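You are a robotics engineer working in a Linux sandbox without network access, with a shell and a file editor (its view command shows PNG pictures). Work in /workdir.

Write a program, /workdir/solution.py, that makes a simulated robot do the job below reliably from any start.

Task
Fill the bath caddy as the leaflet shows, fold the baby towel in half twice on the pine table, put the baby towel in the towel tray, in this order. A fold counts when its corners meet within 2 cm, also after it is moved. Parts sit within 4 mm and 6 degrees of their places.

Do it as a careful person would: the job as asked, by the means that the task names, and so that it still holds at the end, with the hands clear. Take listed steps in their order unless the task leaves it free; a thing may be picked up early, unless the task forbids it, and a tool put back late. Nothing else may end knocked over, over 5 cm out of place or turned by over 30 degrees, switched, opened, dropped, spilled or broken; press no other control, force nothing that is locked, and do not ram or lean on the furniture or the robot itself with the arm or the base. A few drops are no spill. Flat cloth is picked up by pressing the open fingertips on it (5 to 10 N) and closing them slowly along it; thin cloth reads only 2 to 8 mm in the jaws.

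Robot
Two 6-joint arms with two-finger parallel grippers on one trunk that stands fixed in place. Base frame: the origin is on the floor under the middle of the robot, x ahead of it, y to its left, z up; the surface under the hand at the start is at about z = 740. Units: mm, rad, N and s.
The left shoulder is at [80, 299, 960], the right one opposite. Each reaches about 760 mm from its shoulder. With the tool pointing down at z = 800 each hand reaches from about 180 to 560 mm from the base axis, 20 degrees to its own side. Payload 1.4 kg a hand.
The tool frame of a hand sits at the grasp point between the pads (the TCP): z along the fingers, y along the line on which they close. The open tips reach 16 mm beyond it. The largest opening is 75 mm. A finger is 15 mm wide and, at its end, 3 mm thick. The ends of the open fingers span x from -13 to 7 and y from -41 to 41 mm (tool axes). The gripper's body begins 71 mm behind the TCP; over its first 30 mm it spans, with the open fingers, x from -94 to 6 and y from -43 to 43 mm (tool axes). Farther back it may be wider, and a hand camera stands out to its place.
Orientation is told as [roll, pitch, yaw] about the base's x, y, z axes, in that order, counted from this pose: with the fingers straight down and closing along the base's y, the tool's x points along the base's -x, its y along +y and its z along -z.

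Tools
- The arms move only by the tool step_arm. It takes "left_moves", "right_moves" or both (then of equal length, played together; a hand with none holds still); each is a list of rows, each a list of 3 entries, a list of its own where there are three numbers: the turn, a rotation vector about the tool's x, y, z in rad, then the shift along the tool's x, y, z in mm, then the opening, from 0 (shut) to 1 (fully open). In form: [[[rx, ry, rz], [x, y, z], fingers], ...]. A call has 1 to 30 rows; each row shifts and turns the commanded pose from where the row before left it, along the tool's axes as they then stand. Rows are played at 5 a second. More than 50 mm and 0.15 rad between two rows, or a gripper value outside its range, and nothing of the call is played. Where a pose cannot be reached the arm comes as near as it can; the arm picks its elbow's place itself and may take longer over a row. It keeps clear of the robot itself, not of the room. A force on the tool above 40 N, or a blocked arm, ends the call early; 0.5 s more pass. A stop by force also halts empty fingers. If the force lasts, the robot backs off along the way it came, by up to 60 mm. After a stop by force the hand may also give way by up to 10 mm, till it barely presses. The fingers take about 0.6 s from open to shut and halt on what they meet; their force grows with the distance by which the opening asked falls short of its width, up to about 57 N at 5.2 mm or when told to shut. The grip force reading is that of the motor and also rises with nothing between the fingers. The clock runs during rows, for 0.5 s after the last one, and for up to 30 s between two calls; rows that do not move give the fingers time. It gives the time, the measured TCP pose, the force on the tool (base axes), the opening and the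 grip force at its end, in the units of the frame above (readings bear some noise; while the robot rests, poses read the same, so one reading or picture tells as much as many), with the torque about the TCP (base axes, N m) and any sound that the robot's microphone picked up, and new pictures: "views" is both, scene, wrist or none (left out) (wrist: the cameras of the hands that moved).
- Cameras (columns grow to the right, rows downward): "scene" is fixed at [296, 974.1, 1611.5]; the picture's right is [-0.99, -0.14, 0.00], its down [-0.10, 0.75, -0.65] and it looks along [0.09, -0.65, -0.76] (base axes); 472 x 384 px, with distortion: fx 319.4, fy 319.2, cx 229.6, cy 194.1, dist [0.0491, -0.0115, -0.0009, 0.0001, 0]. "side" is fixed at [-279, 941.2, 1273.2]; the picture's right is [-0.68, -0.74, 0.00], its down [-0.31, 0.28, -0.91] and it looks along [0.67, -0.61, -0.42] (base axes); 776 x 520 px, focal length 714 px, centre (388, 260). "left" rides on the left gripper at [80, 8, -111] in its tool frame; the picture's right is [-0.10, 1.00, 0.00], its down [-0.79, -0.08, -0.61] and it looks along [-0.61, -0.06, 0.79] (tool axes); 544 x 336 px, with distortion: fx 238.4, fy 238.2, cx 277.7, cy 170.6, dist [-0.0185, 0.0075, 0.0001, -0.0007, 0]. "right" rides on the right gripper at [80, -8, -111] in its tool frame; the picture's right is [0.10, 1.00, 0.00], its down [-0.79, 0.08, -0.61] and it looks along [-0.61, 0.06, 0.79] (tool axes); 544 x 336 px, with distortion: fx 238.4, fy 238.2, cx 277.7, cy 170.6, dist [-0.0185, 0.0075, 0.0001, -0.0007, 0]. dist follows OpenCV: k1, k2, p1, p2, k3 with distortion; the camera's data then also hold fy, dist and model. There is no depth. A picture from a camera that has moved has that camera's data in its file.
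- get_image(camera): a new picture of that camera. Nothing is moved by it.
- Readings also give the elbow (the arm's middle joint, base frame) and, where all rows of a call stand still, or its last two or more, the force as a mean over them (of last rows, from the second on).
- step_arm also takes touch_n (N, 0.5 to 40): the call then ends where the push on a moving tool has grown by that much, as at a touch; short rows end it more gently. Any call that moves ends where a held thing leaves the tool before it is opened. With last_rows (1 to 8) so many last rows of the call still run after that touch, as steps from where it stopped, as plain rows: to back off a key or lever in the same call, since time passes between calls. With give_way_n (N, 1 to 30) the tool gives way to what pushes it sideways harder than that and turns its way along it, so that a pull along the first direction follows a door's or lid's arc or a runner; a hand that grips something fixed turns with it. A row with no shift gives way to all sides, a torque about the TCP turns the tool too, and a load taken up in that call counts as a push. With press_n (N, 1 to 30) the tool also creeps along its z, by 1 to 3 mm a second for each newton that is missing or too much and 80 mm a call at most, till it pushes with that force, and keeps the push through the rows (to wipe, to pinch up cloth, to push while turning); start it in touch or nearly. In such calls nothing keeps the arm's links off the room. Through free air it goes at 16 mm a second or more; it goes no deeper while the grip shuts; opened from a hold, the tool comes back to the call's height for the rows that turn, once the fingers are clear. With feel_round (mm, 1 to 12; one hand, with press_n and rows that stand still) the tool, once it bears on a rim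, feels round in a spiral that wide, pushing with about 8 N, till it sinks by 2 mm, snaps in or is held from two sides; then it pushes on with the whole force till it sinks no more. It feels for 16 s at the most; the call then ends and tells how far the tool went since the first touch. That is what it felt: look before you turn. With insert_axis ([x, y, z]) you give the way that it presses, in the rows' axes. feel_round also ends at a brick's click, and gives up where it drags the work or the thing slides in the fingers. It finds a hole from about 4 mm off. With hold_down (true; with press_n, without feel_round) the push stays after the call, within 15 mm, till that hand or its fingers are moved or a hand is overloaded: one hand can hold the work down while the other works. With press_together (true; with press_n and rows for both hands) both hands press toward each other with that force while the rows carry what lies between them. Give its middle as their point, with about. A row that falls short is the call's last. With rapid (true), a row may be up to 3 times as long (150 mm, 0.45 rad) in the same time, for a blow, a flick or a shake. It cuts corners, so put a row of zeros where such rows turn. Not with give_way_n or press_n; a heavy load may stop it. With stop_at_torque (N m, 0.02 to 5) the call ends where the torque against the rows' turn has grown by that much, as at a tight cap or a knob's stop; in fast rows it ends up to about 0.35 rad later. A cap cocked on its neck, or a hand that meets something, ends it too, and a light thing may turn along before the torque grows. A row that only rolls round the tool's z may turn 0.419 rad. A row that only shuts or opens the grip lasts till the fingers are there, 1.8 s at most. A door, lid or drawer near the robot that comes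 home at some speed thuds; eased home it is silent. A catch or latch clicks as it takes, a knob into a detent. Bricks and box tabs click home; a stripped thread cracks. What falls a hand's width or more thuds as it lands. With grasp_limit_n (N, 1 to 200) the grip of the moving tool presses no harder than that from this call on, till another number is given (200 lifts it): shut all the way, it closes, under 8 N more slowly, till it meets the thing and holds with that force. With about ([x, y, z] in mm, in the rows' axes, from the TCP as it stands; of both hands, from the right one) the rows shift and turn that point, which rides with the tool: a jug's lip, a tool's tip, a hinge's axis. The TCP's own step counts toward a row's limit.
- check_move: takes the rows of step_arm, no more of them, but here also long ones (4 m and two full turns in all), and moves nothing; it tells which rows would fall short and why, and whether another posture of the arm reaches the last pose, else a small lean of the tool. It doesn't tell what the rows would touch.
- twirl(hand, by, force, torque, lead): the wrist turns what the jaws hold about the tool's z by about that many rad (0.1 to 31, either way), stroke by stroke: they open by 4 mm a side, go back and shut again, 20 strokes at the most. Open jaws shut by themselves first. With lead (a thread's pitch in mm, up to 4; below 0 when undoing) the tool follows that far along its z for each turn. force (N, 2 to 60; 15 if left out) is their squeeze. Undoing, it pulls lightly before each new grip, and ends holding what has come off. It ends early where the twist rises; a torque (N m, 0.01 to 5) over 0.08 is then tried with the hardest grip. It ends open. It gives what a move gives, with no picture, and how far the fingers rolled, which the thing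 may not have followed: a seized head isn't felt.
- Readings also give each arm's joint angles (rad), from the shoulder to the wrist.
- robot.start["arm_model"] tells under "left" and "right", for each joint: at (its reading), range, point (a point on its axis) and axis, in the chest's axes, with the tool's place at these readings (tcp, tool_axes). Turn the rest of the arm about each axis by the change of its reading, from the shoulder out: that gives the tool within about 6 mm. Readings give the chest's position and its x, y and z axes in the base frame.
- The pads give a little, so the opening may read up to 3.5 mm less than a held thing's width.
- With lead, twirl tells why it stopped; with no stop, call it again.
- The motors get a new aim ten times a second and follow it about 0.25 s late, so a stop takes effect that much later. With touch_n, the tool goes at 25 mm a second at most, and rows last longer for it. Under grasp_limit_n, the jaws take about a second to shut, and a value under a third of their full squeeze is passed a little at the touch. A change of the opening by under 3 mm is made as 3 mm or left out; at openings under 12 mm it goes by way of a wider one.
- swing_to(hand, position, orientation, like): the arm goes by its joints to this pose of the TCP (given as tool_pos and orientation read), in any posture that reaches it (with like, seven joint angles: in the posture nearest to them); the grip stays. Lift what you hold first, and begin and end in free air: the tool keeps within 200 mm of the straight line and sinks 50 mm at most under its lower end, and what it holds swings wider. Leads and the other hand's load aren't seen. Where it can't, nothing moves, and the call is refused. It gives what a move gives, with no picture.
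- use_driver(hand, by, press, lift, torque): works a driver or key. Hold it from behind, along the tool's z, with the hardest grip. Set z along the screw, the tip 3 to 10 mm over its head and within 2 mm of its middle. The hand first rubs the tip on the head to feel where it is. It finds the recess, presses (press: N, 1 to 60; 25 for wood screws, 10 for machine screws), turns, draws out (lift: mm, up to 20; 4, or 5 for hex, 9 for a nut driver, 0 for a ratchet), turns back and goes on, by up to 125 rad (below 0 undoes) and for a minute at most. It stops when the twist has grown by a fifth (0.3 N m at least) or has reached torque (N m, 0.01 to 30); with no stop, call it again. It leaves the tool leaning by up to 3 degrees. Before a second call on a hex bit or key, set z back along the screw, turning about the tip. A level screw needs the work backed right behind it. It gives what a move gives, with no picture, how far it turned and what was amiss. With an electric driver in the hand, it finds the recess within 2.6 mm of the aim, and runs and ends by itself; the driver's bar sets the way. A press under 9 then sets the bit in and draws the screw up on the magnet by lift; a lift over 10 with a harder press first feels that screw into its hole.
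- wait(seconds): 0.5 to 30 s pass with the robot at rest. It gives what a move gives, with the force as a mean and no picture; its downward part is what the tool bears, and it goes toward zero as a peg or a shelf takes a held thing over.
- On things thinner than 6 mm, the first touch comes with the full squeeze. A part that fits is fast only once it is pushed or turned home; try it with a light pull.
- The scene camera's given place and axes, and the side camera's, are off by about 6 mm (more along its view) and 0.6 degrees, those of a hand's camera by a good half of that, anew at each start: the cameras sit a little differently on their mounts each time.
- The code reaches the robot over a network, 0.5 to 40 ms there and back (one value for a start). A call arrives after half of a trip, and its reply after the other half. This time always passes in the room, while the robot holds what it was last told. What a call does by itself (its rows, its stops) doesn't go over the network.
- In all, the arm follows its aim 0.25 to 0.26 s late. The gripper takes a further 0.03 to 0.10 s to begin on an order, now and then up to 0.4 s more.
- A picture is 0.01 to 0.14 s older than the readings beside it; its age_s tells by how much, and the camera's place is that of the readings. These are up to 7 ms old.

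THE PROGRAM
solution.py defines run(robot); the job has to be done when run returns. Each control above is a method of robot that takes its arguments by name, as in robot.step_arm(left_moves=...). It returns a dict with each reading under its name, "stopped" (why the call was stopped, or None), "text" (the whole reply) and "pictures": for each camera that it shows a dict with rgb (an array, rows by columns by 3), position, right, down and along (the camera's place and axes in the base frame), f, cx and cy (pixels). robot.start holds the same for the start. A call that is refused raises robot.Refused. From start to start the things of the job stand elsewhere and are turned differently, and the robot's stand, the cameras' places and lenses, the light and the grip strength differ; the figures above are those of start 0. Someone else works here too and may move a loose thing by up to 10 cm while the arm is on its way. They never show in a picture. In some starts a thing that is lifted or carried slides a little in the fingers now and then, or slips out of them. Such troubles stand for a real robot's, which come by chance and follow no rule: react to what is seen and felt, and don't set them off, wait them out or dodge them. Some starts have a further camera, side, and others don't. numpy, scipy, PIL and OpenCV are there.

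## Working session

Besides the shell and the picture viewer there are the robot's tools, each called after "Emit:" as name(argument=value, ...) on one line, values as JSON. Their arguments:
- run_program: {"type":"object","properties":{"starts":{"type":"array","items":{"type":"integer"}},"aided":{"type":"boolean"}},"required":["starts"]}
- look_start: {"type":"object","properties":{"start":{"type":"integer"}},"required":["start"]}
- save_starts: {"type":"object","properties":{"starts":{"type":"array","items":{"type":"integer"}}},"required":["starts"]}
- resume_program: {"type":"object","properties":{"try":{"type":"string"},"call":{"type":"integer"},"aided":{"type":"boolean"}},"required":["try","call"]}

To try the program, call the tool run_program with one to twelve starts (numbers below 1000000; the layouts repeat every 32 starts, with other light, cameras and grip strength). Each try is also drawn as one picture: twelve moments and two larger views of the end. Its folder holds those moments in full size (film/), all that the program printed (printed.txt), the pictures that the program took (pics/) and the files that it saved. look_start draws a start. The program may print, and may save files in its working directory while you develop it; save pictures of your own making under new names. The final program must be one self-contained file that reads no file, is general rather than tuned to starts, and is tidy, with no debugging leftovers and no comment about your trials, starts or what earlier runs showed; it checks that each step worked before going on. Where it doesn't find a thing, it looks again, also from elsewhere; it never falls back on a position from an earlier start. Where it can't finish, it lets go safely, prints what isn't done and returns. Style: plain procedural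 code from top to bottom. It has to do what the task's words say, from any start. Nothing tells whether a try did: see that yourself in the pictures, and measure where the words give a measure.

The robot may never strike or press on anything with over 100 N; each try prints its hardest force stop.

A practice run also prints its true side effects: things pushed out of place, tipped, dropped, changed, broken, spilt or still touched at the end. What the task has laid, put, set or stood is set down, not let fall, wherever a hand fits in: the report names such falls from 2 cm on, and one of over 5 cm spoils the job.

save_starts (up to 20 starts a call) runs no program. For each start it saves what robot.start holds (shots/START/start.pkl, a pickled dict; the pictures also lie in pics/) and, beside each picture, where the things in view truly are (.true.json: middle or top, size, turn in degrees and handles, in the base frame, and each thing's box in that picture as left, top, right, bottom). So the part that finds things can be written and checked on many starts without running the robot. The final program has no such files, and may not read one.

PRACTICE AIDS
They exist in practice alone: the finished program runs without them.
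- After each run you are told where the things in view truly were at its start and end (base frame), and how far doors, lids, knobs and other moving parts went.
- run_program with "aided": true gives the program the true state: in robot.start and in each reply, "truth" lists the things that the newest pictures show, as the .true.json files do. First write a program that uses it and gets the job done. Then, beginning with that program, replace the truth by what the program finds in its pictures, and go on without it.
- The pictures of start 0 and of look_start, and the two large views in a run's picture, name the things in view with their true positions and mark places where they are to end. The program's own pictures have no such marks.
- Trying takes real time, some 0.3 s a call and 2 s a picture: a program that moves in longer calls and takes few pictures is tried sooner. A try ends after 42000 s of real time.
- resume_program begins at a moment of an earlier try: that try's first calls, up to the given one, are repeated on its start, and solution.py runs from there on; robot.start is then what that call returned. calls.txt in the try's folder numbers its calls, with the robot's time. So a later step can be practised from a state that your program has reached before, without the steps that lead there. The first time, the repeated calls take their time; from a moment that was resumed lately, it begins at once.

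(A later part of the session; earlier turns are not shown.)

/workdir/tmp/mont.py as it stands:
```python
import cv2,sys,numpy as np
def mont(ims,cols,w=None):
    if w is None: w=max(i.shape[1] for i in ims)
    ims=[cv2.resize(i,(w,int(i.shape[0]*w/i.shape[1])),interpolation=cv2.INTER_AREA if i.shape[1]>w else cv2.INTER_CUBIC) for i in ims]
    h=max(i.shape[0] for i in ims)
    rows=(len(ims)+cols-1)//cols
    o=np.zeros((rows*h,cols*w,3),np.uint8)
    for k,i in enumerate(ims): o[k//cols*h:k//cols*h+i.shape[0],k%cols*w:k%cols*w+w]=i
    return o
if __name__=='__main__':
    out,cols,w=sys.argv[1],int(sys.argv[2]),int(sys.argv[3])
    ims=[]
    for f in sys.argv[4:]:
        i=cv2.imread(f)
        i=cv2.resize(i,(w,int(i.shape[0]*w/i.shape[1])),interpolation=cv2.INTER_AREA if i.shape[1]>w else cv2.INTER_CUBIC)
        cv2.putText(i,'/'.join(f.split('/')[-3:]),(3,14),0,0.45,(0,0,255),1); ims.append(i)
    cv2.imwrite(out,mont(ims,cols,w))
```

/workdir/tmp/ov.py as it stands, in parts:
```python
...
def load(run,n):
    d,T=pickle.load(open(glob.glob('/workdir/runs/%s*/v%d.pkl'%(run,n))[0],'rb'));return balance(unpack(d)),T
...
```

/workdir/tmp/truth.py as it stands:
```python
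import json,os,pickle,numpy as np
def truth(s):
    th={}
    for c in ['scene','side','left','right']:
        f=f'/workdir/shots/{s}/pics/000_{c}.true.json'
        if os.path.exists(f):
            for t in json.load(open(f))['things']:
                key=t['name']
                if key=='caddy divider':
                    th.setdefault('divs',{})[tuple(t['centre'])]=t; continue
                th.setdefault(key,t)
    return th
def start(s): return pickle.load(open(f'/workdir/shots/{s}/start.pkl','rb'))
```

```bash
cd /workdir && cat src/p6_caddy.py; cat dev/build.sh dev/common.py dev/spy.py dev/tail_x.py
```

```text
# --------------------------------------------------------- filling the caddy

OVER_ALL = TABLE + 145
SURVEY = [((260, 330, 990), 0, -0.1), ((270, 620, 990), 0.5, 0.1), ((430, 600, 1000), 0.4, 0.4), ((430, 330, 1000), 0, 0.15)]
FURTHER = [((400, 120, 990), -0.2, 0.2), ((230, 170, 1000), -0.3, -0.05), ((330, 480, 990), 1.3, 0.1), ((370, 740, 990), 0.9, 0.65),
           ((540, 450, 990), 0.2, 0.45), ((450, 380, 960), -1.0, 0.1)]


def carried_spheres(arm, thing=None, held=None):
    spheres = hand_spheres(max(arm.grip * 75, arm.width))
    if thing:
        points = placed(thing.points[::len(thing.points) // 70 + 1], held)
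        spheres = np.vstack([spheres, np.c_[points, np.ones(len(points))]])
    return spheres


def travel(arm, world, pose, thing=None, held=None):
    """Go over to above a tool pose. Gives the postures that lead down to it."""
    goal = motors_for(arm, *pose)
    if slack(goal) < 0:
        raise Trouble("a pose is out of reach")
    up, over, down = route(arm, obstacles(world, [thing]), carried_spheres(arm, thing, held), goal, TABLE + 60 if thing else OVER_ALL)
    follow((arm, up + over), rest=2, learn=0.15)
    return down


def in_caddy(world, point):
    return np.abs(placed(point, invert(world.caddy))[:2] / [133, 71]).max() < 1


def note_pose(world, thing, pose):
    thing.pose = (pose[0], rot_z(yaw_of(pose[1]))) if is_upright(pose) else pose
    if thing.stand and is_upright(pose) and not in_caddy(world, pose[0]):
        world.stands[thing.name] = (thing.pose, [thing.stand])


def refit(views, world, thing):
    """Fit a resting thing anew. Tells whether it is still about there; True too if it is out of sight."""
    p, R = thing.pose
    if is_upright(thing.pose):
        p = np.r_[p[:2], TABLE + (FLOOR if in_caddy(world, p) else thing.foot)]
    fit = fit_resting(views, thing, (p, R), 7, obstacles(world, [thing]))
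    if fit.count >= 25 and fit.share > 0.45:
        note_pose(world, thing, fit.pose)
    return fit.count < 35 or fit.share > 0.33


def see_caddy(view, world, caddy, spread, screens):
    """The caddy's pose as this picture shows it, or None; the world's caddy follows it."""
    fit, share, count, _ = fit_caddy(view, caddy, [spread, spread, spread / 2 + 1, 8, 8, 4 * spread], (2 * spread + 3, 6, 4, 2, 2), screens)
    if share < 0.55 or count < 30:
        return None
    move_caddy(world, fit)
    return fit


def move_caddy(world, pose):
    level = np.r_[pose[0][:2], TABLE], rot_z(yaw_of(pose[1]))
    for thing in world.things:
        if thing.placed:
            thing.pose = compose(level, compose(invert(world.caddy), thing.pose))
    world.caddy = level


def contents(world, held=()):
    found = [*held] + [(thing.pose, thing.solids) for thing in world.things if thing.pose is not None]
    return gather(found) if found else None


def locate(views, world, tipped):
    """Find in the pictures whichever things are not where they were known to be."""
    for thing in world.things:
        if thing.pose is not None and not thing.placed and not refit(views, world, thing):
            thing.pose = None
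    for thing in sorted((thing for thing in world.things if thing.pose is None), key=lambda thing: (thing.foot, -thing.solids[0][6])):
        beside = [p + 55 * rot_z(turn)[:, 0] for (p, _), _ in world.stands.values() for turn in np.arange(8) * np.pi / 4]
        fits = [search_thing(views, thing, np.eye(3), bodies(world), beside if thing.stand else [])]
        fits += [search_thing(views, thing, tip, bodies(world), []) for tip in thing.fallen if tipped]
        if any(fits):
            note_pose(world, thing, max(filter(None, fits), key=lambda fit: fit.support).pose)


def survey(arm, world):
    """Look over the table, and from further places while a thing is missing."""
    views, world.doubted = [], False
    for places in (SURVEY, FURTHER):
        for point, yaw, lean in places:
            follow((arm, travel(arm, world, (np.array(point, float), tool_axes(yaw, lean)))), rest=2, learn=0.15)
            views.append(look(arm))
        if world.leaflet is None:
            world.leaflet = find_leaflet(views)[0]
        locate(views, world, places is FURTHER)
        if all(thing.pose is not None for thing in world.things):
            return


def as_planned(arm, world, thing, planned):
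    """Look, and tell whether the thing and its neighbours are where the plan took them to be."""
    view = look(arm)
    for other in world.things:
        if other.pose is not None and (other is thing or not other.placed) and np.linalg.norm(other.pose[0] - planned[0]) < 220:
            if not refit([view], world, other):
                other.pose, world.doubted = None, True
                return False
    return np.linalg.norm(thing.pose[0] - planned[0]) < 20


def back_out(arm, distance=APPROACH):
    p, R = tool_pose(arm)
    follow((arm, line(arm, (p, R), (p - distance * R[:, 2], R), 18)), learn=0.15)


def pick_up(arm, world, thing, grasp):
    """Grip a thing. Gives its pose in the tool's frame, or None if things were not as planned."""
    planned = thing.pose
    arm.grip = min(grasp.width + 2 * GRIP_GAP, 75) / 75
    p, R = compose(planned, grasp.tool)
    down = travel(arm, world, (p - APPROACH * R[:, 2], R))
    if len(down) > 1 and not as_planned(arm, world, thing, planned):
        return None
    follow((arm, down), rest=2)
    for back in (30, 0):
        if not as_planned(arm, world, thing, planned):
            back_out(arm, APPROACH - 30 if back == 0 else 1)
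            return None
        p, R = compose(thing.pose, grasp.tool)
        move(arm, p - back * R[:, 2], R, -14 * R[:, 2], within=3.0 if back else 1.8, step=15)
    held = compose(invert(tool_pose(arm)), thing.pose)
    held[0][1] -= placed(grasp.point, held)[1]
    set_fingers(arm, 0, grasp_limit_n=thing.squeeze)
    if not max(grasp.width - 6, 0.4) < arm.width < grasp.width + 4:
        set_fingers(arm, min(grasp.width + 2 * GRIP_GAP, 75))
        back_out(arm)
        return None
    return held


def see_in_hand(view, world, thing, grasp, held):
    """The held thing's pose in the tool's frame, from a picture, and whether it has slid away from held.
    Its distance from the camera shows least well, and is changed only by a slide."""
    pose, closing = compose(view.tool, held), view.tool[1][:, 1]
    across = unit(np.cross(closing, pose[0] - view.p))
    frame = placed(grasp.point, pose), np.column_stack([across, closing, np.cross(across, closing)])
    screens = obstacles(world, [thing])
    fits = [fit_outline([view], thing.parts, pose, freedom(pose, [1.5, 0.8, 0.4], [10, 30, 10], frame), screens, (5, 3, 2, 2))]
    if fits[0][1] < 0.8:
        fits.append(fit_outline([view], thing.parts, pose, freedom(pose, [8, 0.8, 6], [12, 200, 15], frame), screens, (20, 14, 8, 5, 3, 2, 2)))
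    best = max(fits, key=lambda fit: fit[1] + 0.1 * (fit is fits[0]))
    return (compose(invert(view.tool), best[0]), best is not fits[0]) if best[1] > 0.35 else (held, False)


def see_on_rim(view, world, thing, held, rim):
    """The pose in the tool's frame of a held thing whose foot bears on a rim, given by a point and axes."""
    p, R = compose(view.tool, held)
    ray = p - view.p
    pose = p + ray * np.clip((rim[0] - p) @ rim[1][:, 2] / (ray @ rim[1][:, 2]), -0.05, 0.05), R
    fit = fit_outline([view], thing.parts, pose, freedom(pose, [2, 2, 0.2], [20, 20, 10]), obstacles(world, [thing]), (5, 3, 2, 2))
    return compose(invert(view.tool), fit[0] if fit[1] > 0.35 else pose)


def let_go(arm, world, thing, grasp):
    """Open as far as the neighbours allow, and back out."""
    solids = obstacles(world, [thing])
    gap = next((gap for gap in (8, 6, 4, 3) if clearance(arm_spheres(arm, arm.q, hand_spheres(grasp.width + 2 * gap)), solids) > 2), RELEASE_GAP)
    set_fingers(arm, min(grasp.width + 2 * gap, 75), rows=2)
    back_out(arm)


def put_down(arm, world, thing, plan, gripped):
    """Carry the held thing to the plan's goal and set it down there. Where it meets a rim, that
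    touch tells its depth in the picture, and it is tried again."""
    inside, caddy, held, touched = compose(invert(world.caddy), plan.goal), world.caddy, gripped, False
    hover = 10 if not plan.final else 39 if thing.socket else 50 + FLOOR - inside[0][2]

    def goal_at(height):
        p, R = compose(caddy, inside) if plan.final else plan.goal
        return p + height * UP, R

    def tool_at(height):
        return compose(goal_at(height), invert(held))

    def measure(spread):
        nonlocal gripped, held, caddy
        view = look(arm)
        seen, slid = see_in_hand(view, world, thing, plan.grasp, gripped)
        gripped, held = (seen, seen) if slid else (gripped, gripped if touched else seen)
        if plan.final:
            caddy = see_caddy(view, world, caddy, spread, contents(world, [(compose(view.tool, held), thing.solids)])) or caddy
        return view

    measure(3)
    down = travel(arm, world, tool_at(56), thing, held)
    if len(down) > 1:
        measure(5)
    follow((arm, down), rest=2)
    for attempt in range(14):
        measure(4 if attempt == 0 else 2)
        for _ in range(3):
            move(arm, *tool_at(hover), 12 * UP, within=1.0 if thing.socket else 1.6, step=15, about=held[0])
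            if thing.socket and attempt == 0:
                measure(2)
            if np.linalg.norm(miss(arm, *tool_at(hover), held[0])[:2]) < (1.1 if thing.socket else 2):
                break
        height = hover - sink(arm, *tool_at(hover), held[0], hover + 8)
        if height < 8 and (thing.socket or not plan.final or np.linalg.norm(miss(arm, *tool_at(height), held[0])[:2]) < 2.3):
            thing.pose = compose(tool_pose(arm), held)
            return let_go(arm, world, thing, plan.grasp)
        rim = 27 if thing.alike == 2 and height < 30 else 34
        if plan.final and thing.socket and abs(height - rim) < 7:
            view = measure(2)
            gripped = held = see_on_rim(view, world, thing, held, goal_at(rim))
            touched = True
        follow((arm, line(arm, tool_pose(arm), tool_at(hover + 6), 9, held[0])), learn=0)
    raise Trouble("the " + thing.name + " did not go into its place")


def sits_right(view, world, thing):
    """Measure a thing at its place in the caddy, and tell whether it sits right."""
    caddy = see_caddy(view, world, world.caddy, 3, contents(world)) or world.caddy
    place = place_of(caddy, thing)
    start = place[0], place[1] @ rot_z(wrap(yaw_of(thing.pose[1]) - yaw_of(place[1])))
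    pose, share, count = fit_outline([view], thing.parts, start, freedom(start, [5, 5, 1.2], [25, 25, 100]), obstacles(world, [thing]))
    off = np.linalg.norm((pose[0] - place[0])[:2])
    turn = abs(wrap(yaw_of(pose[1]) - yaw_of(place[1]), 2 * np.pi / thing.alike)) if thing.alike < YAWS else 0
    thing.pose = compose(world.caddy, compose(invert(caddy), pose)) if share > 0.4 else None
    return share > 0.4 and (off < 2.8 or thing.socket) and turn < 0.075


def transfer(arm, world, thing, plan):
    """Carry out one plan. Tells whether the thing could be gripped."""
    near = np.linalg.norm((plan.goal[0] - thing.pose[0])[:2]) < 15 and is_upright(thing.pose)
    turn = plan.goal[1] @ thing.pose[1].T
    held = pick_up(arm, world, thing, plan.grasp)
    if held is None:
        return False
    p, R = tool_pose(arm)
    if near and not plan.final:
        lift = 0 if thing.socket else 4
        foot = placed(held[0], (p, R))
        turned_p, turned_R = compose((foot, turn @ R @ held[1]), invert(held))
        follow((arm, line(arm, (p + lift * UP, R), (turned_p + lift * UP, turned_R), 25, held[0]) + [motors_for(arm, turned_p, turned_R)]), learn=0)
        thing.pose = compose(tool_pose(arm), held)
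        let_go(arm, world, thing, plan.grasp)
        return True
    thing.pose, thing.placed = None, False
    follow((arm, line(arm, (p, R), (p + 45 * UP, R), 12)), learn=0.15)
    put_down(arm, world, thing, plan, held)
    return True


def recover(arm, world, thing):
    set_fingers(arm, min(arm.width + 6, 75))
    back_out(arm, 40)
    thing.pose, world.doubted = None, True


def fill_in(arm, world, thing):
    """Bring one thing to its place in the caddy."""
    for attempt in range(4):
        if thing.pose is None or world.doubted:
            survey(arm, world)
        if thing.pose is None:
            raise Trouble("the " + thing.name + " was not found")
        moved, plan = next_move(arm, world, thing)
        try:
            if transfer(arm, world, moved, plan) and plan.final:
                thing.placed = sits_right(look(arm), world, thing)
        except Trouble as trouble:
            print("While moving the %s: %s" % (moved.name, trouble))
            recover(arm, world, moved)
        if thing.placed:
            return
    raise Trouble("the " + thing.name + " is not in its place")
#!/bin/bash
# build.sh [tail files...] : concatenates src parts and dev tails into solution.py
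cd /workdir; cat src/p*.py "$@" > solution.py; python3 -c "import ast;ast.parse(open('/workdir/solution.py').read())"; cat src/p*.py > dev/lib.py

import pickle,time,sys,json
sys.path.insert(0,'/workdir/tmp')
np.set_printoptions(precision=1,suppress=True,linewidth=220)
_f=open('log.txt','w')
def P(*a): print(*a,file=_f,flush=True)
def TR(robot,cam='scene'):
    r=robot.get_image(camera=cam);return {t['name']:t for t in r['truth']}
def save_state(robot,L,Rt,extra=None):
    pickle.dump(([{k:v for k,v in vars(a).items() if k!='robot'} for a in(L,Rt)],extra),open('state.pkl','wb'))
def load_state(robot,path):
    d,extra=pickle.load(open(path,'rb'));return Record(robot=robot,**d[0]),Record(robot=robot,**d[1]),extra
def setup(robot):
    L,Rt=new_arm(robot,'left'),new_arm(robot,'right')
    swing(Rt,motors_for(Rt,[300,-330,1000],tool_axes(0,.1)))
    cad=find_caddy(L);cad=calibrate(L,cad,[100,100,300],8)
    swing(L,motors_for(L,[200,600,1000],tool_axes(1.1,0)))
    c2=calibrate(Rt,cad,[.5,.5,2],7)
    swing(Rt,motors_for(Rt,[300,-330,1000],tool_axes(0,.1)))
    return L,Rt,cad
def corners(robot,cam='side'):
    t=TR(robot,cam)['baby towel'];return np.array(t['own_corners'],float)
def jac(arm):
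    p,R,points,axes=chain(arm,arm.q);return np.vstack([np.cross(axes,p-points).T,axes.T])
class Counted:
    def __init__(s,r,n=0): s.r=r;s.n=n;s.start=r.start;s.Refused=r.Refused;s.arms=None;s.extra=None
    def __getattr__(s,k):
        f=getattr(s.r,k)
        def g(**kw):
            s.n+=1;s.last=f(**kw);return s.last
        return g
def mark(robot):
    pickle.dump(([{k:v for k,v in vars(a).items() if k!='robot'} for a in robot.arms],robot.extra),open('state%d.pkl'%robot.n,'wb'));return robot.n
def resume(robot,run,n):
    import os
    robot=Counted(robot,n);f='/workdir/runs/%s/state%d.pkl'%(run,n)
    L,Rt,robot.extra=load_state(robot,f if os.path.exists(f) else '/workdir/runs/%s/state.pkl'%run);robot.arms=[L,Rt];return robot,L,Rt

# ---- dev logging by wrapping
import functools,traceback
NAMES={'first divider':'caddy divider','second divider':'caddy divider','soap':'baby soap','duck':'little duck','thermometer':'bath thermometer','hairbrush':'baby hairbrush'}
G=Record(robot=None,truth=[],world=None,pic=0)
def true_of(thing,near=None):
    c=[t for t in G.truth if t['name']==NAMES.get(thing.name,thing.name)]
    if not c: return None
    return min(c,key=lambda t:np.linalg.norm(np.array(t['centre'])-near)) if near is not None else c[0]
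def centre_of(thing):
    pts=np.vstack([p for p,_ in thing.parts]);c=(pts.max(0)+pts.min(0))/2
    return c*[0,0,1]+([3,0,0] if 'brush' in thing.name else 0)
def err(thing,pose):
    if pose is None: return 'None'
    c=placed(centre_of(thing),pose);t=true_of(thing,c)
    if t is None: return 'notruth'
    e=c-t['centre'];s='e%.0f,%.0f,%.0f'%tuple(e)
    if thing.alike<3: s+=' y%.0f'%np.degrees(wrap(yaw_of(pose[1])-np.radians(t['yaw']),2*np.pi/thing.alike))
    return s+' t%.0f/%s'%(np.degrees(np.arccos(min(pose[1][2,2],1))),t.get('tilt'))
def in_caddy_true(thing):
    c=[t for t in G.truth if t['name']=='bath caddy']
    if not c: return 'nocaddy'
    c=c[0];cp=(np.array([*c['centre'][:2],740.]),rot_z(np.radians(c['yaw'])));pl=place_of(cp,thing);w=placed(centre_of(thing),pl);t=true_of(thing,w)
    if t is None: return 'unseen'
    return 'TRUE off %s yaw %.0f tilt %s'%((t['centre']-w)@cp[1],np.degrees(wrap(np.radians(t['yaw']-c['yaw']),2*np.pi/thing.alike)) if thing.alike<3 else 0,t.get('tilt'))
def spy(name,after=None,before=None):
    f=globals()[name]
    @functools.wraps(f)
    def g(*a,**k):
        if before: before(*a,**k)
        r=f(*a,**k)
        if after: after(r,*a,**k)
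        return r
    globals()[name]=g
LASTFIT=[]
def _look(r,arm):
    G.truth=G.robot.last.get('truth',[]);G.view=r;r.n=G.robot.n
    if KEEP: pickle.dump((pack(r),G.truth),open('v%d.pkl'%r.n,'wb'))
KEEP=True
def pack(v):
    d={k:x for k,x in vars(v).items() if k in('rgb','hidden','p','R','focal','centre','dist','tool','angles')};d['rgb']=cv2.imencode('.png',v.rgb)[1];d['hidden']=cv2.imencode('.png',v.hidden.astype(np.uint8))[1];return d
spy('look',_look)
spy('fit_outline',lambda r,*a,**k:LASTFIT.append('s%.2f n%d'%r[1:]))
spy('fit_caddy',lambda r,*a,**k:LASTFIT.append('cs%.2f n%d'%r[1:3]))
V=1
def _refit(r,views,world,thing,*a):
    if thing is G.thing or not r: P('  refit',G.robot.n,thing.name,r,LASTFIT[-1],err(thing,thing.pose))
G.thing=None
spy('refit',_refit)
spy('see_in_hand',lambda r,view,world,thing,grasp,held:P('  SLID' if r[1] else '  hand',G.robot.n,LASTFIT[-2:],err(thing,compose(view.tool,r[0])),'d',r[0][0]-held[0],rot_vector(r[0][1]@held[1].T)*1e3,'w',G.robot.arms[0].width),lambda *a:LASTFIT.clear())
spy('see_on_rim',lambda r,view,world,thing,held,rim:P('  RIM',G.robot.n,LASTFIT[-1],'before',(compose(view.tool,held)[0]-rim[0])@world.caddy[1],'after',(compose(view.tool,r)[0]-rim[0])@world.caddy[1],in_caddy_true(thing)))
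def _sb(arm,p,R,about,depth): G.m0=miss(arm,p,R,about)
spy('sink',lambda r,arm,p,R,about,depth:P('  SINK',G.robot.n,'h %.1f'%(depth-8-r),'miss',G.m0,miss(arm,p,R,about)[:2]),_sb)
spy('see_caddy',lambda r,view,world,caddy,*a:P('  caddy',LASTFIT[-1],None if r is None else (r[0]-caddy[0],rot_vector(r[1]@caddy[1].T)*1e3)))
spy('move',lambda r,arm,p,R,back=None,**k:P('  move',G.robot.n,r) if back is not None and np.linalg.norm(r)>2 else None)
def _nm(r,arm,world,thing):
    m,pl=r;G.thing=m;P('PLAN',G.robot.n,m.name,'final' if pl.final else pl.goal[0],'c%.0f'%pl.cost,pl.grasp.key[:2],'l%.1f'%LEANS[pl.grasp.key[2]],m.pose[0])
spy('next_move',_nm)
spy('pick_up',lambda r,arm,world,thing,grasp:P(' picked',G.robot.n,r is not None,'w',arm.width))
spy('let_go',None,lambda arm,world,thing,grasp:P(' letgo',G.robot.n,'z %.1f'%(thing.pose[0][2]-744),G.robot.last.get(arm.hand+'_force')))
spy('sits_right',lambda r,view,world,thing:P(' SITS',G.robot.n,thing.name,r,LASTFIT[-1],None if thing.pose is None else (placed(thing.pose[0],invert(world.caddy))-thing.place,round(np.degrees(wrap(yaw_of(thing.pose[1])-yaw_of(world.caddy[1]))))),in_caddy_true(thing)))
def _survey(r,arm,world):
    G.truth=G.robot.get_image(camera='scene').get('truth',[])
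    P('survey',G.robot.n,[(t.name[:5],err(t,t.pose)) for t in world.things if not t.placed],world.leaflet[0])
spy('survey',_survey)
spy('fill_in',None,lambda arm,world,thing:P('==',thing.name,'mark',mark(G.robot)))
def started(robot):
    import os,glob
    G.robot=robot
def auto_resume(robot):
    """find the state file of the resumed moment from RESUME table"""
    import glob,os
    p=np.array(robot.start['left_tool_pos']);best=None
    for run,n in RESUME:
        r,L,Rt=resume(robot,run,n);d=np.linalg.norm(forward(L,L.q)[0]-L.shift-p)
        if best is None or d<best[0]: best=(d,r,L,Rt,run,n)
    P('resumed',best[0],best[4:]);G.robot=best[1]
    for a in best[2:4]: a.robot=best[1]
    return best[1:4]
_follow=follow
def follow(*tracks,**k):
    r=_follow(*tracks,**k);arm,ps=tracks[0]
    if arm.hand=='left' and G.thing is not None:
        e=forward(arm,ps[-1]+arm.offsets)[0]-tool_pose(arm)[0]
        if k.get('settle'): print(json.dumps([G.robot.n,list(ps[-1]),list(ps[-5]),list(arm.q),list(arm.command),list(gear_angles(arm)),list(e)]),file=_g,flush=True)
    return r
_g=open('land.txt','w')

spy('recover',None,lambda arm,world,thing:P('RECOVER',G.robot.n,thing.name,sys.exc_info()[1],tool_pose(arm)[0],[(t['centre'],t.get('tilt')) for t in G.robot.get_image(camera='scene').get('truth',[]) if t['name']==NAMES.get(thing.name,thing.name)]))
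def run(robot):
    robot=Counted(robot);G.robot=robot;L,Rt,cad=setup(robot);robot.arms=[L,Rt]
    world=robot.extra=Record(caddy=cad,things=leaflet_parts(),leaflet=None,stands={},doubted=True)
    for t in world.things:
        try: fill_in(L,world,t)
        except Exception: P(traceback.format_exc()[-400:])
    G.truth=robot.get_image(camera='scene').get('truth',[])
    for t in world.things: P('END',t.name,t.placed,in_caddy_true(t))
```

View /workdir/start0/pics/000_side.png

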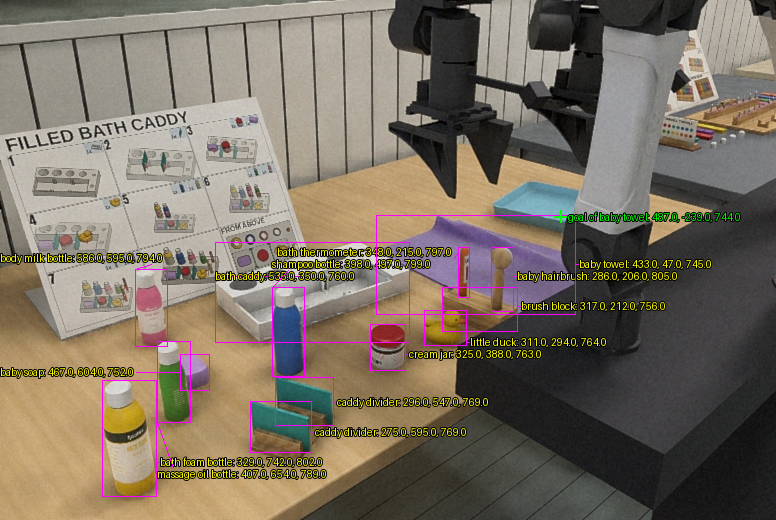

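```bash
cd /workdir && cat tmp/ov.py tmp/ov2.py tmp/sh1.py tmp/lg.sh; ls runs | tail -20; ls runs/049_start35 | head -30; du -sh runs
```

```text
from data import *
from mont import mont
NAMES={'first divider':'caddy divider','second divider':'caddy divider','soap':'baby soap','duck':'little duck','thermometer':'bath thermometer','hairbrush':'baby hairbrush'}
def load(run,n):
    d,T=pickle.load(open(glob.glob('/workdir/runs/%s*/v%d.pkl'%(run,n))[0],'rb'));return balance(unpack(d)),T
def thing(name): return [t for t in leaflet_parts() if name in t.name][0]
def centre_of(thing):
    pts=np.vstack([p for p,_ in thing.parts]);c=(pts.max(0)+pts.min(0))/2
    return c*[0,0,1]+([3,0,0] if 'brush' in thing.name else 0)
def true_pose(t,T,v):
    c=[x for x in T if x['name']==NAMES.get(t.name,t.name)]
    if not c: return None
    x=min(c,key=lambda x:np.linalg.norm(x['centre']-v.tool[0]));R=rot_z(np.radians(x['yaw']));return np.array(x['centre'])-R@centre_of(t),R
def draw(v,t,poses,z=4,size=(500,420),screens=None):
    im=cv2.resize(v.rgb[...,::-1],None,fx=z,fy=z,interpolation=cv2.INTER_CUBIC)
    for pose,col in zip(poses,[(0,0,255),(0,255,0),(255,0,0)]):
        for pts,px,out,c in outline(v,t.parts,pose,screens):
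            for q in px: cv2.circle(im,np.int32((q+.5)*z-.5).tolist(),1,col,-1)
    c=project(v,placed(centre_of(t),poses[0]))[0]*z
    return cv2.getRectSubPix(im,size,(float(c[0]),float(c[1])))
if __name__=='__main__':
    ims=[]
    for a in sys.argv[2:]:
        n,name=a.split(':');v,T=load(sys.argv[1],int(n));t=thing(name);p=true_pose(t,T,v)
        f=fit_outline([v],t.parts,p,freedom(p,[5,5,3],[5,5,50]),None)
        print(a,f[0][0]-p[0],f[1:]);ims.append(draw(v,t,[p,f[0]]))
    cv2.imwrite('/workdir/tmp/a.png',mont(ims,4))
from ov import *
def true_caddy(T):
    c=[t for t in T if t['name']=='bath caddy'][0];return np.array([*c['centre'][:2],740.]),rot_z(np.radians(c['yaw']))
def fixed(run,n):
    "view with its pose corrected on the caddy"
    v,T=load(run,n)
    try: cad=true_caddy(T)
    except IndexError: return v,T,0
    (pc,Rc),sh,k,_=fit_caddy(v,cad,[5,5,4,8,8,20],(12,8,6,4,2,2))
    if k>40:
        M=cad[1]@Rc.T;f=lambda p,R:(cad[0]+M@(p-pc),M@R);v.tool=f(*v.tool);v.p,v.R=f(v.p,v.R)
    return v,T,k
if __name__=='__main__':
    ims=[]
    for a in sys.argv[1:]:
        run,n,name=a.split(':');v,T,k=fixed('049_start'+run if len(run)<3 else run,int(n));t=thing(name);p=true_pose(t,T,v)
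        f=fit_outline([v],t.parts,p,freedom(p,[1,1,1],[40,40,20],(placed(centre_of(t),p),np.eye(3))),None,(5,3,2,2))
        print(a,k,placed(centre_of(t),f[0])-placed(centre_of(t),p),f[1:])
        im=cv2.resize(v.rgb[...,::-1],None,fx=2,fy=2,interpolation=cv2.INTER_CUBIC)
        for pts,px,out,c in outline(v,t.parts,f[0],None):
            if len(px):
                found,sure=find_edges(v,c,px,out,2)
                for q,g,s in zip(px,found,sure): cv2.circle(im,np.int32((q+.5)*2-.5).tolist(),1,(0,255,0) if abs(g)<1.1 and s>.3 else (0,0,255),-1)
        ims.append(im[:,300:780])
    cv2.imwrite('/workdir/tmp/a.png',mont(ims,4))
from ov2 import *
def views(pat):
    for f in sorted(glob.glob('/workdir/runs/%s/v*.pkl'%pat)):
        d,T=pickle.load(open(f,'rb'));yield f.split('/')[-2],int(f.split('/v')[-1][:-4]),d,T
if __name__=='__main__':
  ims=[]
  for name in('foam','sham','milk','massage'):
    t=thing(name);h=t.solids[2][6];r=t.solids[0][2];got=[];seen=set()
    for run,n,d,T in views('04[79]_*'):
        x=[x for x in T if x['name']==t.name]
        if not x or x[0]['tilt']>0 or x[0]['foot_top_z'][0]>741: continue
        x=x[0];c=np.array(x['centre']);dist=np.linalg.norm(c-d['p'])
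        if dist>250: continue
        v=balance(unpack(d));p=true_pose(t,T,v)
        if not in_sight(v,project(v,p[0]),40)[0]: continue
        f=fit_outline([v],t.parts,p,freedom(p,[7,7,.2],[1,1,1]),None,(12,8,5,3,2,2));p=f[0]
        dv=v.p-p[0];el=np.arctan2(dv[2],np.hypot(*dv[:2]));dv[2]=0;dv=unit(dv);s=np.cross(UP,dv);W=[]
        for z in (8,12,16,20,30,40):
            e=[]
            for sg in(1,-1):
                q=p[0]+z*UP;D=np.linalg.norm((v.p-q)[:2]);a=np.arccos(r/D);u=np.cos(a)*dv+sg*np.sin(a)*s
                px=project(v,q+r*u);al=project(v,q+r*u+UP)-px;o=al[:,::-1]*[1,-1];o/=np.linalg.norm(o);k=((project(v,q+(r+1)*u)-px)*o).sum();o*=np.sign(k)
                g,sure=find_edges(v,t.parts[0][1],px,o,5);e.append(g[0]/abs(k) if sure[0]>.4 and in_sight(v,px)[0] else np.nan)
            W.append(r+np.mean(e))
        if np.isfinite(W).sum()>=3: got.append((run[-2:],round(np.degrees(wrap(np.arctan2(dv[1],dv[0])-np.radians(x['yaw']),np.pi))),round(np.degrees(el)),round(np.nanmedian(W),2)))
    print(name,r,x[0]['size'] if isinstance(x,list) and x else '',' '.join('%s/%d/%d:%.1f'%g for g in got[:24]))
#!/bin/bash
# lg.sh RUNPREFIX : condensed logs
for d in /workdir/runs/$1*; do echo "## $(basename $d)"; grep -v "^  refit\|^  caddy\|^  hand\|^  move\|^survey\|^END.*True\|^ picked.*True\|^ letgo\|^==\|^  File\|^    \|^$" $d/log.txt | sed 's/array//g; s/  */ /g; s/\[ /[/g' | cut -c1-${2:-150}; done
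044_start31
044_start34
044_start35
044_start38
044_start40
044_start43
044_start44
044_start52
044_start53
044_start60
045_start10
046_start10
046_start34
047_start10
047_start34
047_start35
048_start35
049_start10
049_start34
049_start35
calls.txt
film
film.png
land.txt
log.txt
pics
printed.txt
solution.py
state165.pkl
state207.pkl
state251.pkl
state297.pkl
state389.pkl
state489.pkl
state51.pkl
state788.pkl
state857.pkl
state904.pkl
state975.pkl
v10.pkl
v1000.pkl
v1006.pkl
v1012.pkl
v1015.pkl
v1022.pkl
v1025.pkl
v1033.pkl
v1036.pkl
v1049.pkl
v105.pkl
1.3G	runs
```

```bash
cd /workdir && grep -v "^  caddy\|^  move" runs/049_start35/log.txt | sed 's/array//g; s/  */ /g; s/\[ /[/g' | awk '/== bath foam/,/== body milk/' | cut -c1-170 | head -60; cat tmp/data.py tmp/mont.py; tail -3 runs/049_start35/calls.txt; ls -la --time-style=full-iso runs/049_start35/{v10.pkl,log.txt}
```

```text
== bath foam bottle mark 389
 refit 406 duck True s0.84 n58 e-1,0,1 y-1 t0/0
survey 407 [('duck', 'e-1,0,1 y-1 t0/0'), ('bath ', 'e-3,0,0 t0/0'), ('shamp', 'e0,1,-0 t0/0'), ('body ', 'e-1,1,-0 t0/0'), ('massa', 'e-3,-1,-0 t0/0'), ('therm', 'e1,1,5
PLAN 407 bath foam bottle final c1 (0, 2) l0.4 [224.7 512.3 739.6]
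 refit 410 bath foam bottle True s0.90 n130 e-1,3,1 t0/0
 refit 413 bath foam bottle True s0.91 n137 e-2,4,2 t0/0
 refit 416 bath foam bottle True s0.78 n166 e-1,3,1 t0/0
 picked 418 True w 37.6
 hand 421 ['s0.91 n95'] e0,3,-0 t1/1 d [-2.2 1.4 -0.3] [-6.9 -6.4 2.5] w 37.6
 hand 424 ['s0.74 n95', 's0.69 n91'] e2,2,0 t1/0 d [-1.9 0.5 2. ] [5. -45.7 -1.2] w 37.3
 hand 427 ['s0.60 n103', 's0.67 n94'] e1,3,-1 t1/0 d [-1.7 0.9 2. ] [2.6 -43.6 -0.1] w 37.3
 hand 433 ['s0.57 n101', 's0.67 n99'] e1,4,-0 t1/1 d [-1.7 1.1 1.9] [-3.8 -42.7 2. ] w 37.3
 SINK 436 h 33.8 miss [0.4 -0.3 -0.7] [-0.4 0.2]
 hand 438 ['s0.47 n158', 's0.40 n136'] e1,3,0 t1/1 d [-1.7 1. 1.9] [-5.3 -42.9 2.4] w 37.3
 RIM 438 s0.46 n158 before [-0.2 0.9 -0.4] after [-1.3 0.7 -0.1] TRUE off [1.4 0.5 33.5] yaw 0 tilt 1
 SLID 441 ['s0.49 n95', 's0.64 n94'] e6,2,-3 t3/1 d [-0.8 -1. 4.5] [6.5 47.2 -4. ] w 37.3
 SINK 453 h 34.2 miss [0.1 0.5 -0.5] [-1. 0.3]
 hand 455 ['s0.67 n98', 's0.65 n99'] e6,3,-3 t1/3 d [0.4 -0.1 -0. ] [1.4 3.5 -0.4] w 37.3
 RIM 455 s0.66 n98 before [0.5 2. 0.5] after [0.6 1.9 -0. ] TRUE off [1.2 -3.5 37.5] yaw 0 tilt 3
 hand 458 ['s0.62 n97', 's0.61 n97'] e7,2,-4 t1/1 d [-0.3 -0. 0.1] [-1.8 -3. 0.9] w 37.3
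 SINK 463 h 31.3 miss [0.4 0.6 -0.1] [-0.8 0.4]
 hand 465 ['s0.60 n69', 's0.61 n68'] e7,2,-3 t1/3 d [-0.9 0.1 0.2] [-1.2 -9.1 0.5] w 37.3
 RIM 465 s0.58 n104 before [0.9 1.4 -2.8] after [0.8 0.2 -0.1] TRUE off [1.1 -5.5 34.5] yaw 0 tilt 3
 hand 468 ['s0.67 n97', 's0.67 n99'] e3,1,-2 t1/1 d [0.3 -0.4 0.1] [-0.9 1.3 0.6] w 37.3
 SINK 485 h 5.2 miss [0.4 -0.8 -0.2] [-1.2 -0.1]
 letgo 485 z 7.4 [2.0, 0.4, 2.7]
 SITS 489 bath foam bottle True s0.64 n92 (([-0.5, 1.6, -0.3]), 60) TRUE off [0.4 0.5 -0.5] yaw 0 tilt 0
== shampoo bottle mark 489
PLAN 489 shampoo bottle final c1 (0, 1) l0.6 [561.4 430.4 739.5]
 refit 492 shampoo bottle True s0.81 n107 e2,4,0 t0/0
 refit 495 shampoo bottle True s0.88 n141 e3,5,-0 t0/0
 refit 498 shampoo bottle True s0.63 n170 e4,2,0 t0/0
 picked 503 True w 33.7
 hand 506 ['s0.79 n98', 's0.79 n99'] e4,2,-2 t1/1 d [0.8 0.5 0.9] [0.1 -10. 1.1] w 33.7
 hand 510 ['s0.67 n98', 's0.69 n108'] e3,4,-2 t3/2 d [0.8 0.6 0.8] [0.1 -9.1 1.1] w 33.3
 hand 513 ['s0.71 n96', 's0.68 n116'] e1,6,-2 t1/1 d [0.8 0.9 0.9] [-2.1 -10.8 1.4] w 33.3
 hand 519 ['s0.67 n96', 's0.56 n106'] e1,6,-2 t1/0 d [0.8 0.9 0.9] [-1.3 -11.4 1.4] w 33.3
 hand 524 ['s0.67 n96', 's0.61 n101'] e2,5,-2 t0/0 d [1. 0.8 0.8] [1.3 -7.6 -0.3] w 33.3
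 SINK 527 h 32.7 miss [-0.2 0.8 1. ] [-1.2 1.1]
 SLID 529 ['s0.48 n93', 's0.81 n83'] e7,12,12 t1/0 d [-13.9 -0.8 -5. ] [0.6 -13.8 -0.4] w 33.3
 RIM 529 s0.70 n86 before [-6. 6.9 11.8] after [-11.5 11. 6.4] TRUE off [3.4 -0.5 34. ] yaw 0 tilt 0
 SLID 532 ['s0.66 n85', 's0.77 n87'] e9,13,12 t3/0 d [3.2 1. -8.7] [-8.2 55.1 9. ] w 33.3
 SINK 542 h 45.1 miss [-1. 0.4 -6.7] [-2.3 -1. ]
 hand 545 ['s0.79 n87', 's0.87 n86'] e9,15,12 t2/4 d [2.5 -0.2 -2.1] [1. 45.9 -1.3] w 33.0
 SINK 555 h 43.3 miss [0.1 -1. -4.4] [-0.3 -1. ]
 hand 558 ['s0.74 n86', 's0.80 n85'] e9,16,10 t4/7 d [1.9 -0.2 -2.3] [1.9 45.7 -2.2] w 33.0
 SINK 572 h 42.0 miss [4.4 1.2 -3.3] [4.1 1.2]
 SLID 575 ['s0.59 n83', 's0.82 n83'] e10,16,12 t10/7 d [4.9 0.3 -11.1] [-3.8 195.2 6.7] w 33.0
 SINK 589 h 48.4 miss [-3.7 2.7 -9.8] [-5.2 1. ]
 hand 592 ['s0.69 n84', 's0.76 n83'] e9,15,17 t3/7 d [1.7 -1. -4.6] [6.3 74.2 -9.1] w 33.0
 SINK 606 h 47.7 miss [-7.2 -1.2 -9.1] [-7.6 -1.7]
 SLID 609 ['s0.59 n85', 's0.78 n82'] e9,17,17 t13/10 d [5.5 -0.5 -10.6] [3.8 226.4 -9.4] w 33.0
 SINK 623 h 51.1 miss [-5. -1.5 -12.7] [-6.4 -3.1]
 hand 626 ['s0.59 n91', 's0.65 n90'] e8,11,22 t2/6 d [-0.5 -0.6 -6.5] [1.7 86.2 -5.2] w 33.0
 SINK 640 h 51.1 miss [-5.5 -0.9 -12.7] [-6.6 -2.8]
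 hand 643 ['s0.53 n91', 's0.63 n89'] e7,11,22 t2/7 d [-0.8 -0.6 -6.6] [1.6 86.6 -4.6] w 33.0
 SINK 657 h 51.2 miss [-5.2 -1.2 -12.8] [-6.2 -2.9]
 SLID 660 ['s0.34 n94', 's0.64 n92'] e8,14,21 t8/8 d [2.4 0.1 -12.1] [-0.2 191.6 -0.5] w 33.0
 SINK 674 h 54.9 miss [-7.1 -2.3 -16.2] [-7.2 -2.9]
 hand 677 ['s0.19 n117', 's0.29 n107'] e5,11,23 t4/9 d [0. 0. 0.] [0. 0. 0.] w 33.0
import sys,pickle,glob,json,cv2,numpy as np,os
sys.path[:0]=['/workdir/tmp','/workdir/dev']
from lib import *
from truth import truth,start
np.set_printoptions(precision=2,suppress=True,linewidth=200)
NAME={'yellow':'bath foam bottle','blue':'shampoo bottle','pink':'body milk bottle','green':'massage oil bottle','soap':'baby soap','jar':'cream jar','duck':'little duck','brush':'baby hairbrush','thermometer':'bath thermometer'}
def unpack(d):
    d=dict(d);d['rgb']=cv2.imdecode(d['rgb'],1);d['hidden']=cv2.imdecode(d['hidden'],0)>0;return Record(**d)
def pack(v):
    d={k:x for k,x in vars(v).items() if k in('rgb','hidden','p','R','focal','centre','dist','tool','angles')};d['rgb']=cv2.imencode('.png',v.rgb)[1];d['hidden']=cv2.imencode('.png',v.hidden.astype(np.uint8))[1];return d
def pose_of(t,name=''):
    R=rot_z(np.radians(t['yaw']));p=np.array([*t['centre'][:2],t['foot_top_z'][0]],float)
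    if 'hairbrush' in t['name']: p-=R[:,0]*3
    return p,R
def poses(s):
    T=truth(s%32);o={k:pose_of(T[n]) for k,n in NAME.items() if n in T}
    for i,d in enumerate(T['divs'].values()): o['divider%d'%i]=pose_of(d)
    o['caddy']=pose_of(T['bath caddy']);return o
def pic(f):
    j=json.load(open(f[:-4]+'.json'));j['rgb']=cv2.imread(f)[...,::-1];return view_of(j)
def hand_views(s):
    f='/workdir/tmp/hv%d.pkl'%s
    if not os.path.exists(f):
        d='/workdir/runs/044_start%d'%s;st=pickle.load(open(glob.glob(d+'/state*.pkl')[0],'rb'));L=Record(**st[0][0]);cad=st[1];out=[]
        for g in sorted(glob.glob(d+'/pics/*_left.png'))[1:10]:
            v=pic(g);v.hidden=gripper_mask(v.rgb);R=v.R@L.given_mount[1].T;p=v.p-R@L.given_mount[0]
            q=inverse(L,p+L.shift,R)
            if q is None: continue
            p,R=forward(L,q+L.offsets);v.p,v.R=p+R@L.mount[0],R@L.mount[1];v.tool=(p,R)
            (pc,Rc),sh,n,_=fit_caddy(v,cad,[4,4,4,8,8,8],(8,6,4,2,2))
            if sh>.7:
                T=cad[1]@Rc.T;v.p,v.R=cad[0]+T@(v.p-pc),T@v.R;out.append(pack(v))
        V=pickle.load(open(d+'/views.pkl','rb'))[0];out+=[V[k] for k in V if k[0]=='s']
        pickle.dump(out,open(f,'wb'))
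    return [unpack(d) for d in pickle.load(open(f,'rb'))]
STARTS=[34,35,38,40,43,44,16,18,52,53,60,31]
import cv2,sys,numpy as np
def mont(ims,cols,w=None):
    if w is None: w=max(i.shape[1] for i in ims)
    ims=[cv2.resize(i,(w,int(i.shape[0]*w/i.shape[1])),interpolation=cv2.INTER_AREA if i.shape[1]>w else cv2.INTER_CUBIC) for i in ims]
    h=max(i.shape[0] for i in ims)
    rows=(len(ims)+cols-1)//cols
    o=np.zeros((rows*h,cols*w,3),np.uint8)
    for k,i in enumerate(ims): o[k//cols*h:k//cols*h+i.shape[0],k%cols*w:k%cols*w+w]=i
    return o
if __name__=='__main__':
    out,cols,w=sys.argv[1],int(sys.argv[2]),int(sys.argv[3])
    ims=[]
    for f in sys.argv[4:]:
        i=cv2.imread(f)
        i=cv2.resize(i,(w,int(i.shape[0]*w/i.shape[1])),interpolation=cv2.INTER_AREA if i.shape[1]>w else cv2.INTER_CUBIC)
        cv2.putText(i,'/'.join(f.split('/')[-3:]),(3,14),0,0.45,(0,0,255),1); ims.append(i)
    cv2.imwrite(out,mont(ims,cols,w))
1212 1975.7 s get_image
1213 2002.8 s get_image
1214 2002.8 s get_image
-rw-r--r-- 1 agent agent  32393 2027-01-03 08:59:44.346634167 +0000 runs/049_start35/log.txt
-rw-r--r-- 1 agent agent 296916 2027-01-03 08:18:20.531982561 +0000 runs/049_start35/v10.pkl
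```

```bash
cd /workdir/tmp && python3 - <<'E'
from ov2 import *
ims=[]
for n in (421,427,438,506,524,529):
    v,T=load('049_start35',n);im=v.rgb[...,::-1].copy()
    c,_=cv2.findContours(v.hidden.astype(np.uint8),cv2.RETR_LIST,cv2.CHAIN_APPROX_NONE);im=cv2.resize(im,None,fx=2,fy=2,interpolation=cv2.INTER_CUBIC)
    cv2.drawContours(im,[k*2 for k in c],-1,(0,0,255),1);ims.append(im[:,250:830])
cv2.imwrite('a.png',mont(ims,3,480))
E
```

```text
(no output)
```

View /workdir/tmp/a.png

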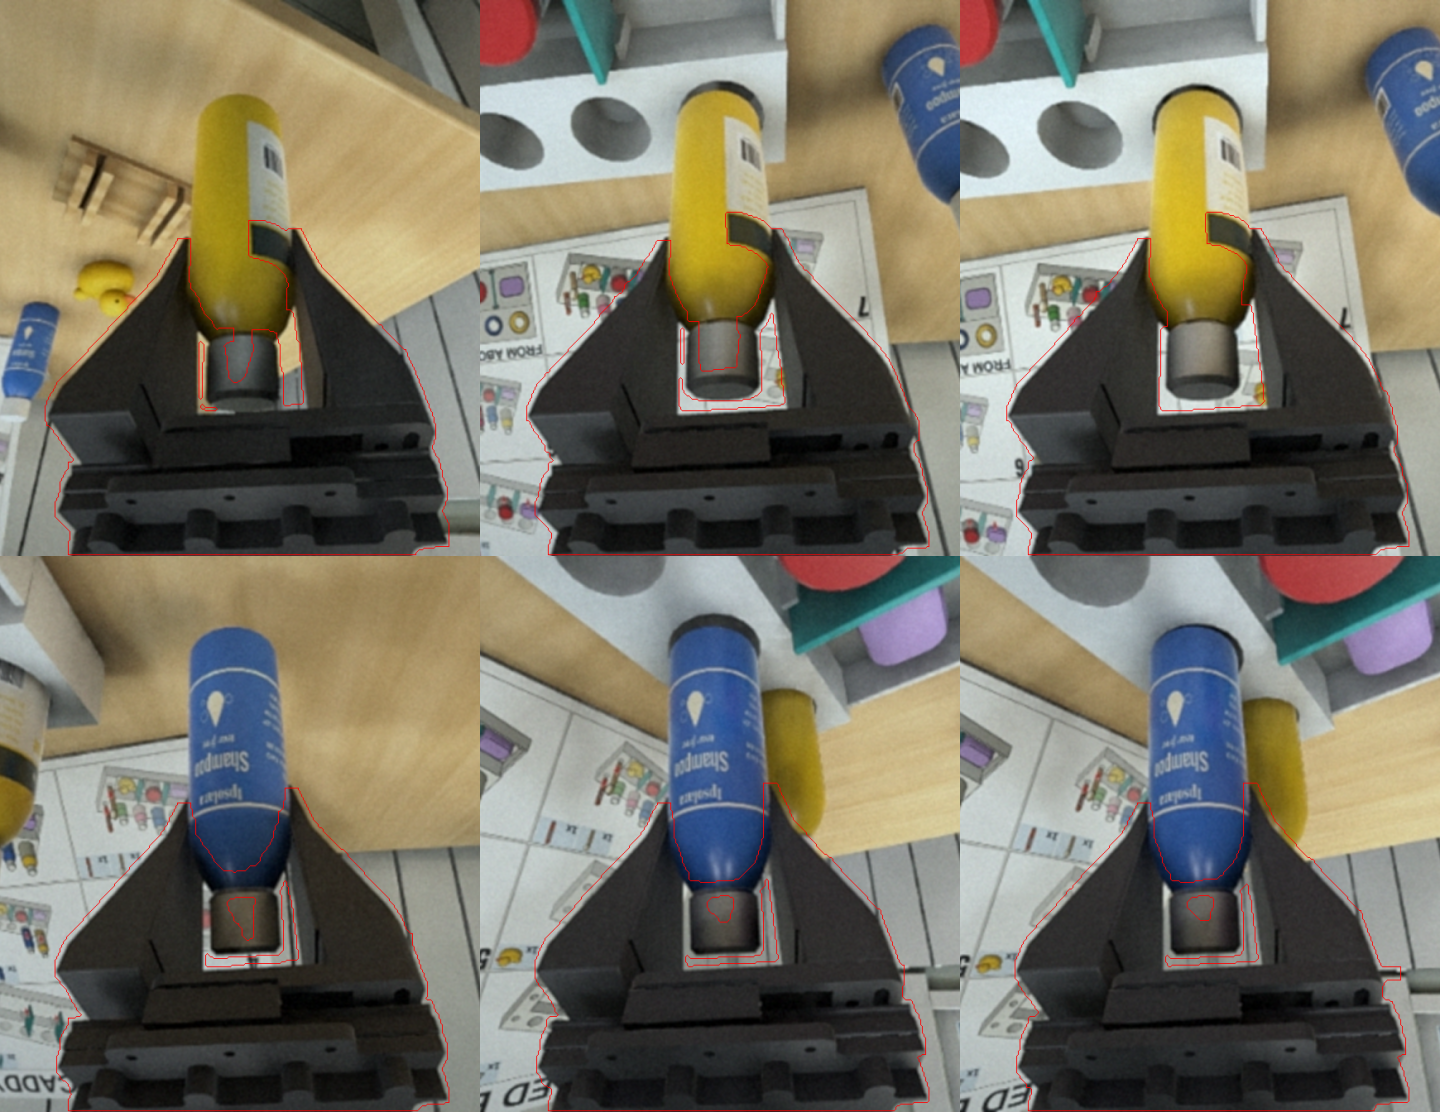

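```bash
cd /workdir && grep -h "SITS.*\(therm\|brush\)\|END.*\(therm\|brush\)" runs/04[79]*/log.txt | sed 's/array//g; s/  */ /g; s/\[ /[/g' | cut -c1-170; grep -h -B6 -A6 "RECOVER.*soap\|left the tool" runs/04[679]*34/log.txt | sed 's/array//g; s/  */ /g; s/\[ /[/g' | cut -c1-220 | head -40; cat runs/04[679]*/printed.txt | head
```

```text
 SITS 596 thermometer False s0.39 n48 None TRUE off [0. 7. -12.] yaw 0 tilt 90
 SITS 689 hairbrush False s0.17 n67 None TRUE off [-0. -64. -32.9] yaw 11 tilt 63
END thermometer False TRUE off [0. 7. -12.] yaw 0 tilt 90
END hairbrush False TRUE off [-0. -64. -32.9] yaw 11 tilt 63
 SITS 606 thermometer True s0.45 n42 (([3.8, 4.3, 0.2]), 91) TRUE off [3.1 3.3 0. ] yaw 0 tilt 7
 SITS 654 hairbrush True s0.48 n60 (([-1.4, 0.6, -0. ]), 3) TRUE off [-1.1 1.1 0.1] yaw 3 tilt 0
END thermometer True TRUE off [3.1 3.3 0. ] yaw 0 tilt 7
END hairbrush True TRUE off [-1.1 1.1 0.1] yaw 3 tilt 0
 SITS 489 thermometer True s0.84 n58 (([-0.1, 7.4, -0.2]), -177) TRUE off [1.5 2.9 0. ] yaw 0 tilt 5
 SITS 516 hairbrush True s0.64 n71 (([-1. , 1.5, 0.5]), -1) TRUE off [-1.2 -0.1 0.1] yaw -1 tilt 0
END thermometer True TRUE off [1.5 2.9 0. ] yaw 0 tilt 5
END hairbrush True TRUE off [-1.2 -0.1 0.1] yaw -1 tilt 0
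 SITS 938 thermometer True s0.52 n54 (([0.6, -3.6, -0.3]), 75) TRUE off [-1. -3. -4.8] yaw 0 tilt 3
 SITS 978 hairbrush True s0.67 n62 (([-0.4, 1.3, 0.3]), 1) TRUE off [2. -2. 0.1] yaw -1 tilt 3
END thermometer True TRUE off [-1. -3. -4.8] yaw 0 tilt 3
END hairbrush True TRUE off [2. -2. 0.1] yaw -1 tilt 3
 SITS 626 thermometer True s0.58 n46 (([1.1, 0.2, 0.1]), 90) TRUE off [0.8 0.1 -4.8] yaw 0 tilt 0
 SITS 720 hairbrush True s0.59 n60 (([0.2, 1.7, 0.2]), 2) TRUE off [0.3 0.1 0.1] yaw 0 tilt 0
END thermometer True TRUE off [0.7 1.1 -4.8] yaw 0 tilt 0
END hairbrush True TRUE off [0.3 0.1 0.1] yaw 0 tilt 0
 SITS 975 thermometer True s0.72 n62 (([0.8, 0.6, 0.2]), 179) TRUE off [1.4 0.9 -4.8] yaw 0 tilt 0
END thermometer True TRUE off [0.5 3. -4.8] yaw 0 tilt 5
END hairbrush False TRUE off [1. 33.8 15.1] yaw 11 tilt 40
 r=_follow(*tracks,**k);arm,ps=tracks[0]
 File "solution.py", line 254, in follow
 reply = play([(arm, commands + commands[-1:] * rest, [arm.grip] * (len(commands) + rest))
 for arm, commands, _ in plans], **options)
 File "solution.py", line 234, in play
 raise Trouble(str(reply["stopped"]))
<run_path>.Trouble: stopped in row 5 (left hand): the held thing left the tool; the commanded pose is now the measured one

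While moving the bath foam bottle: the bath foam bottle did not go into its place
While moving the shampoo bottle: the shampoo bottle did not go into its place
While moving the hairbrush: the hairbrush did not go into its place
```

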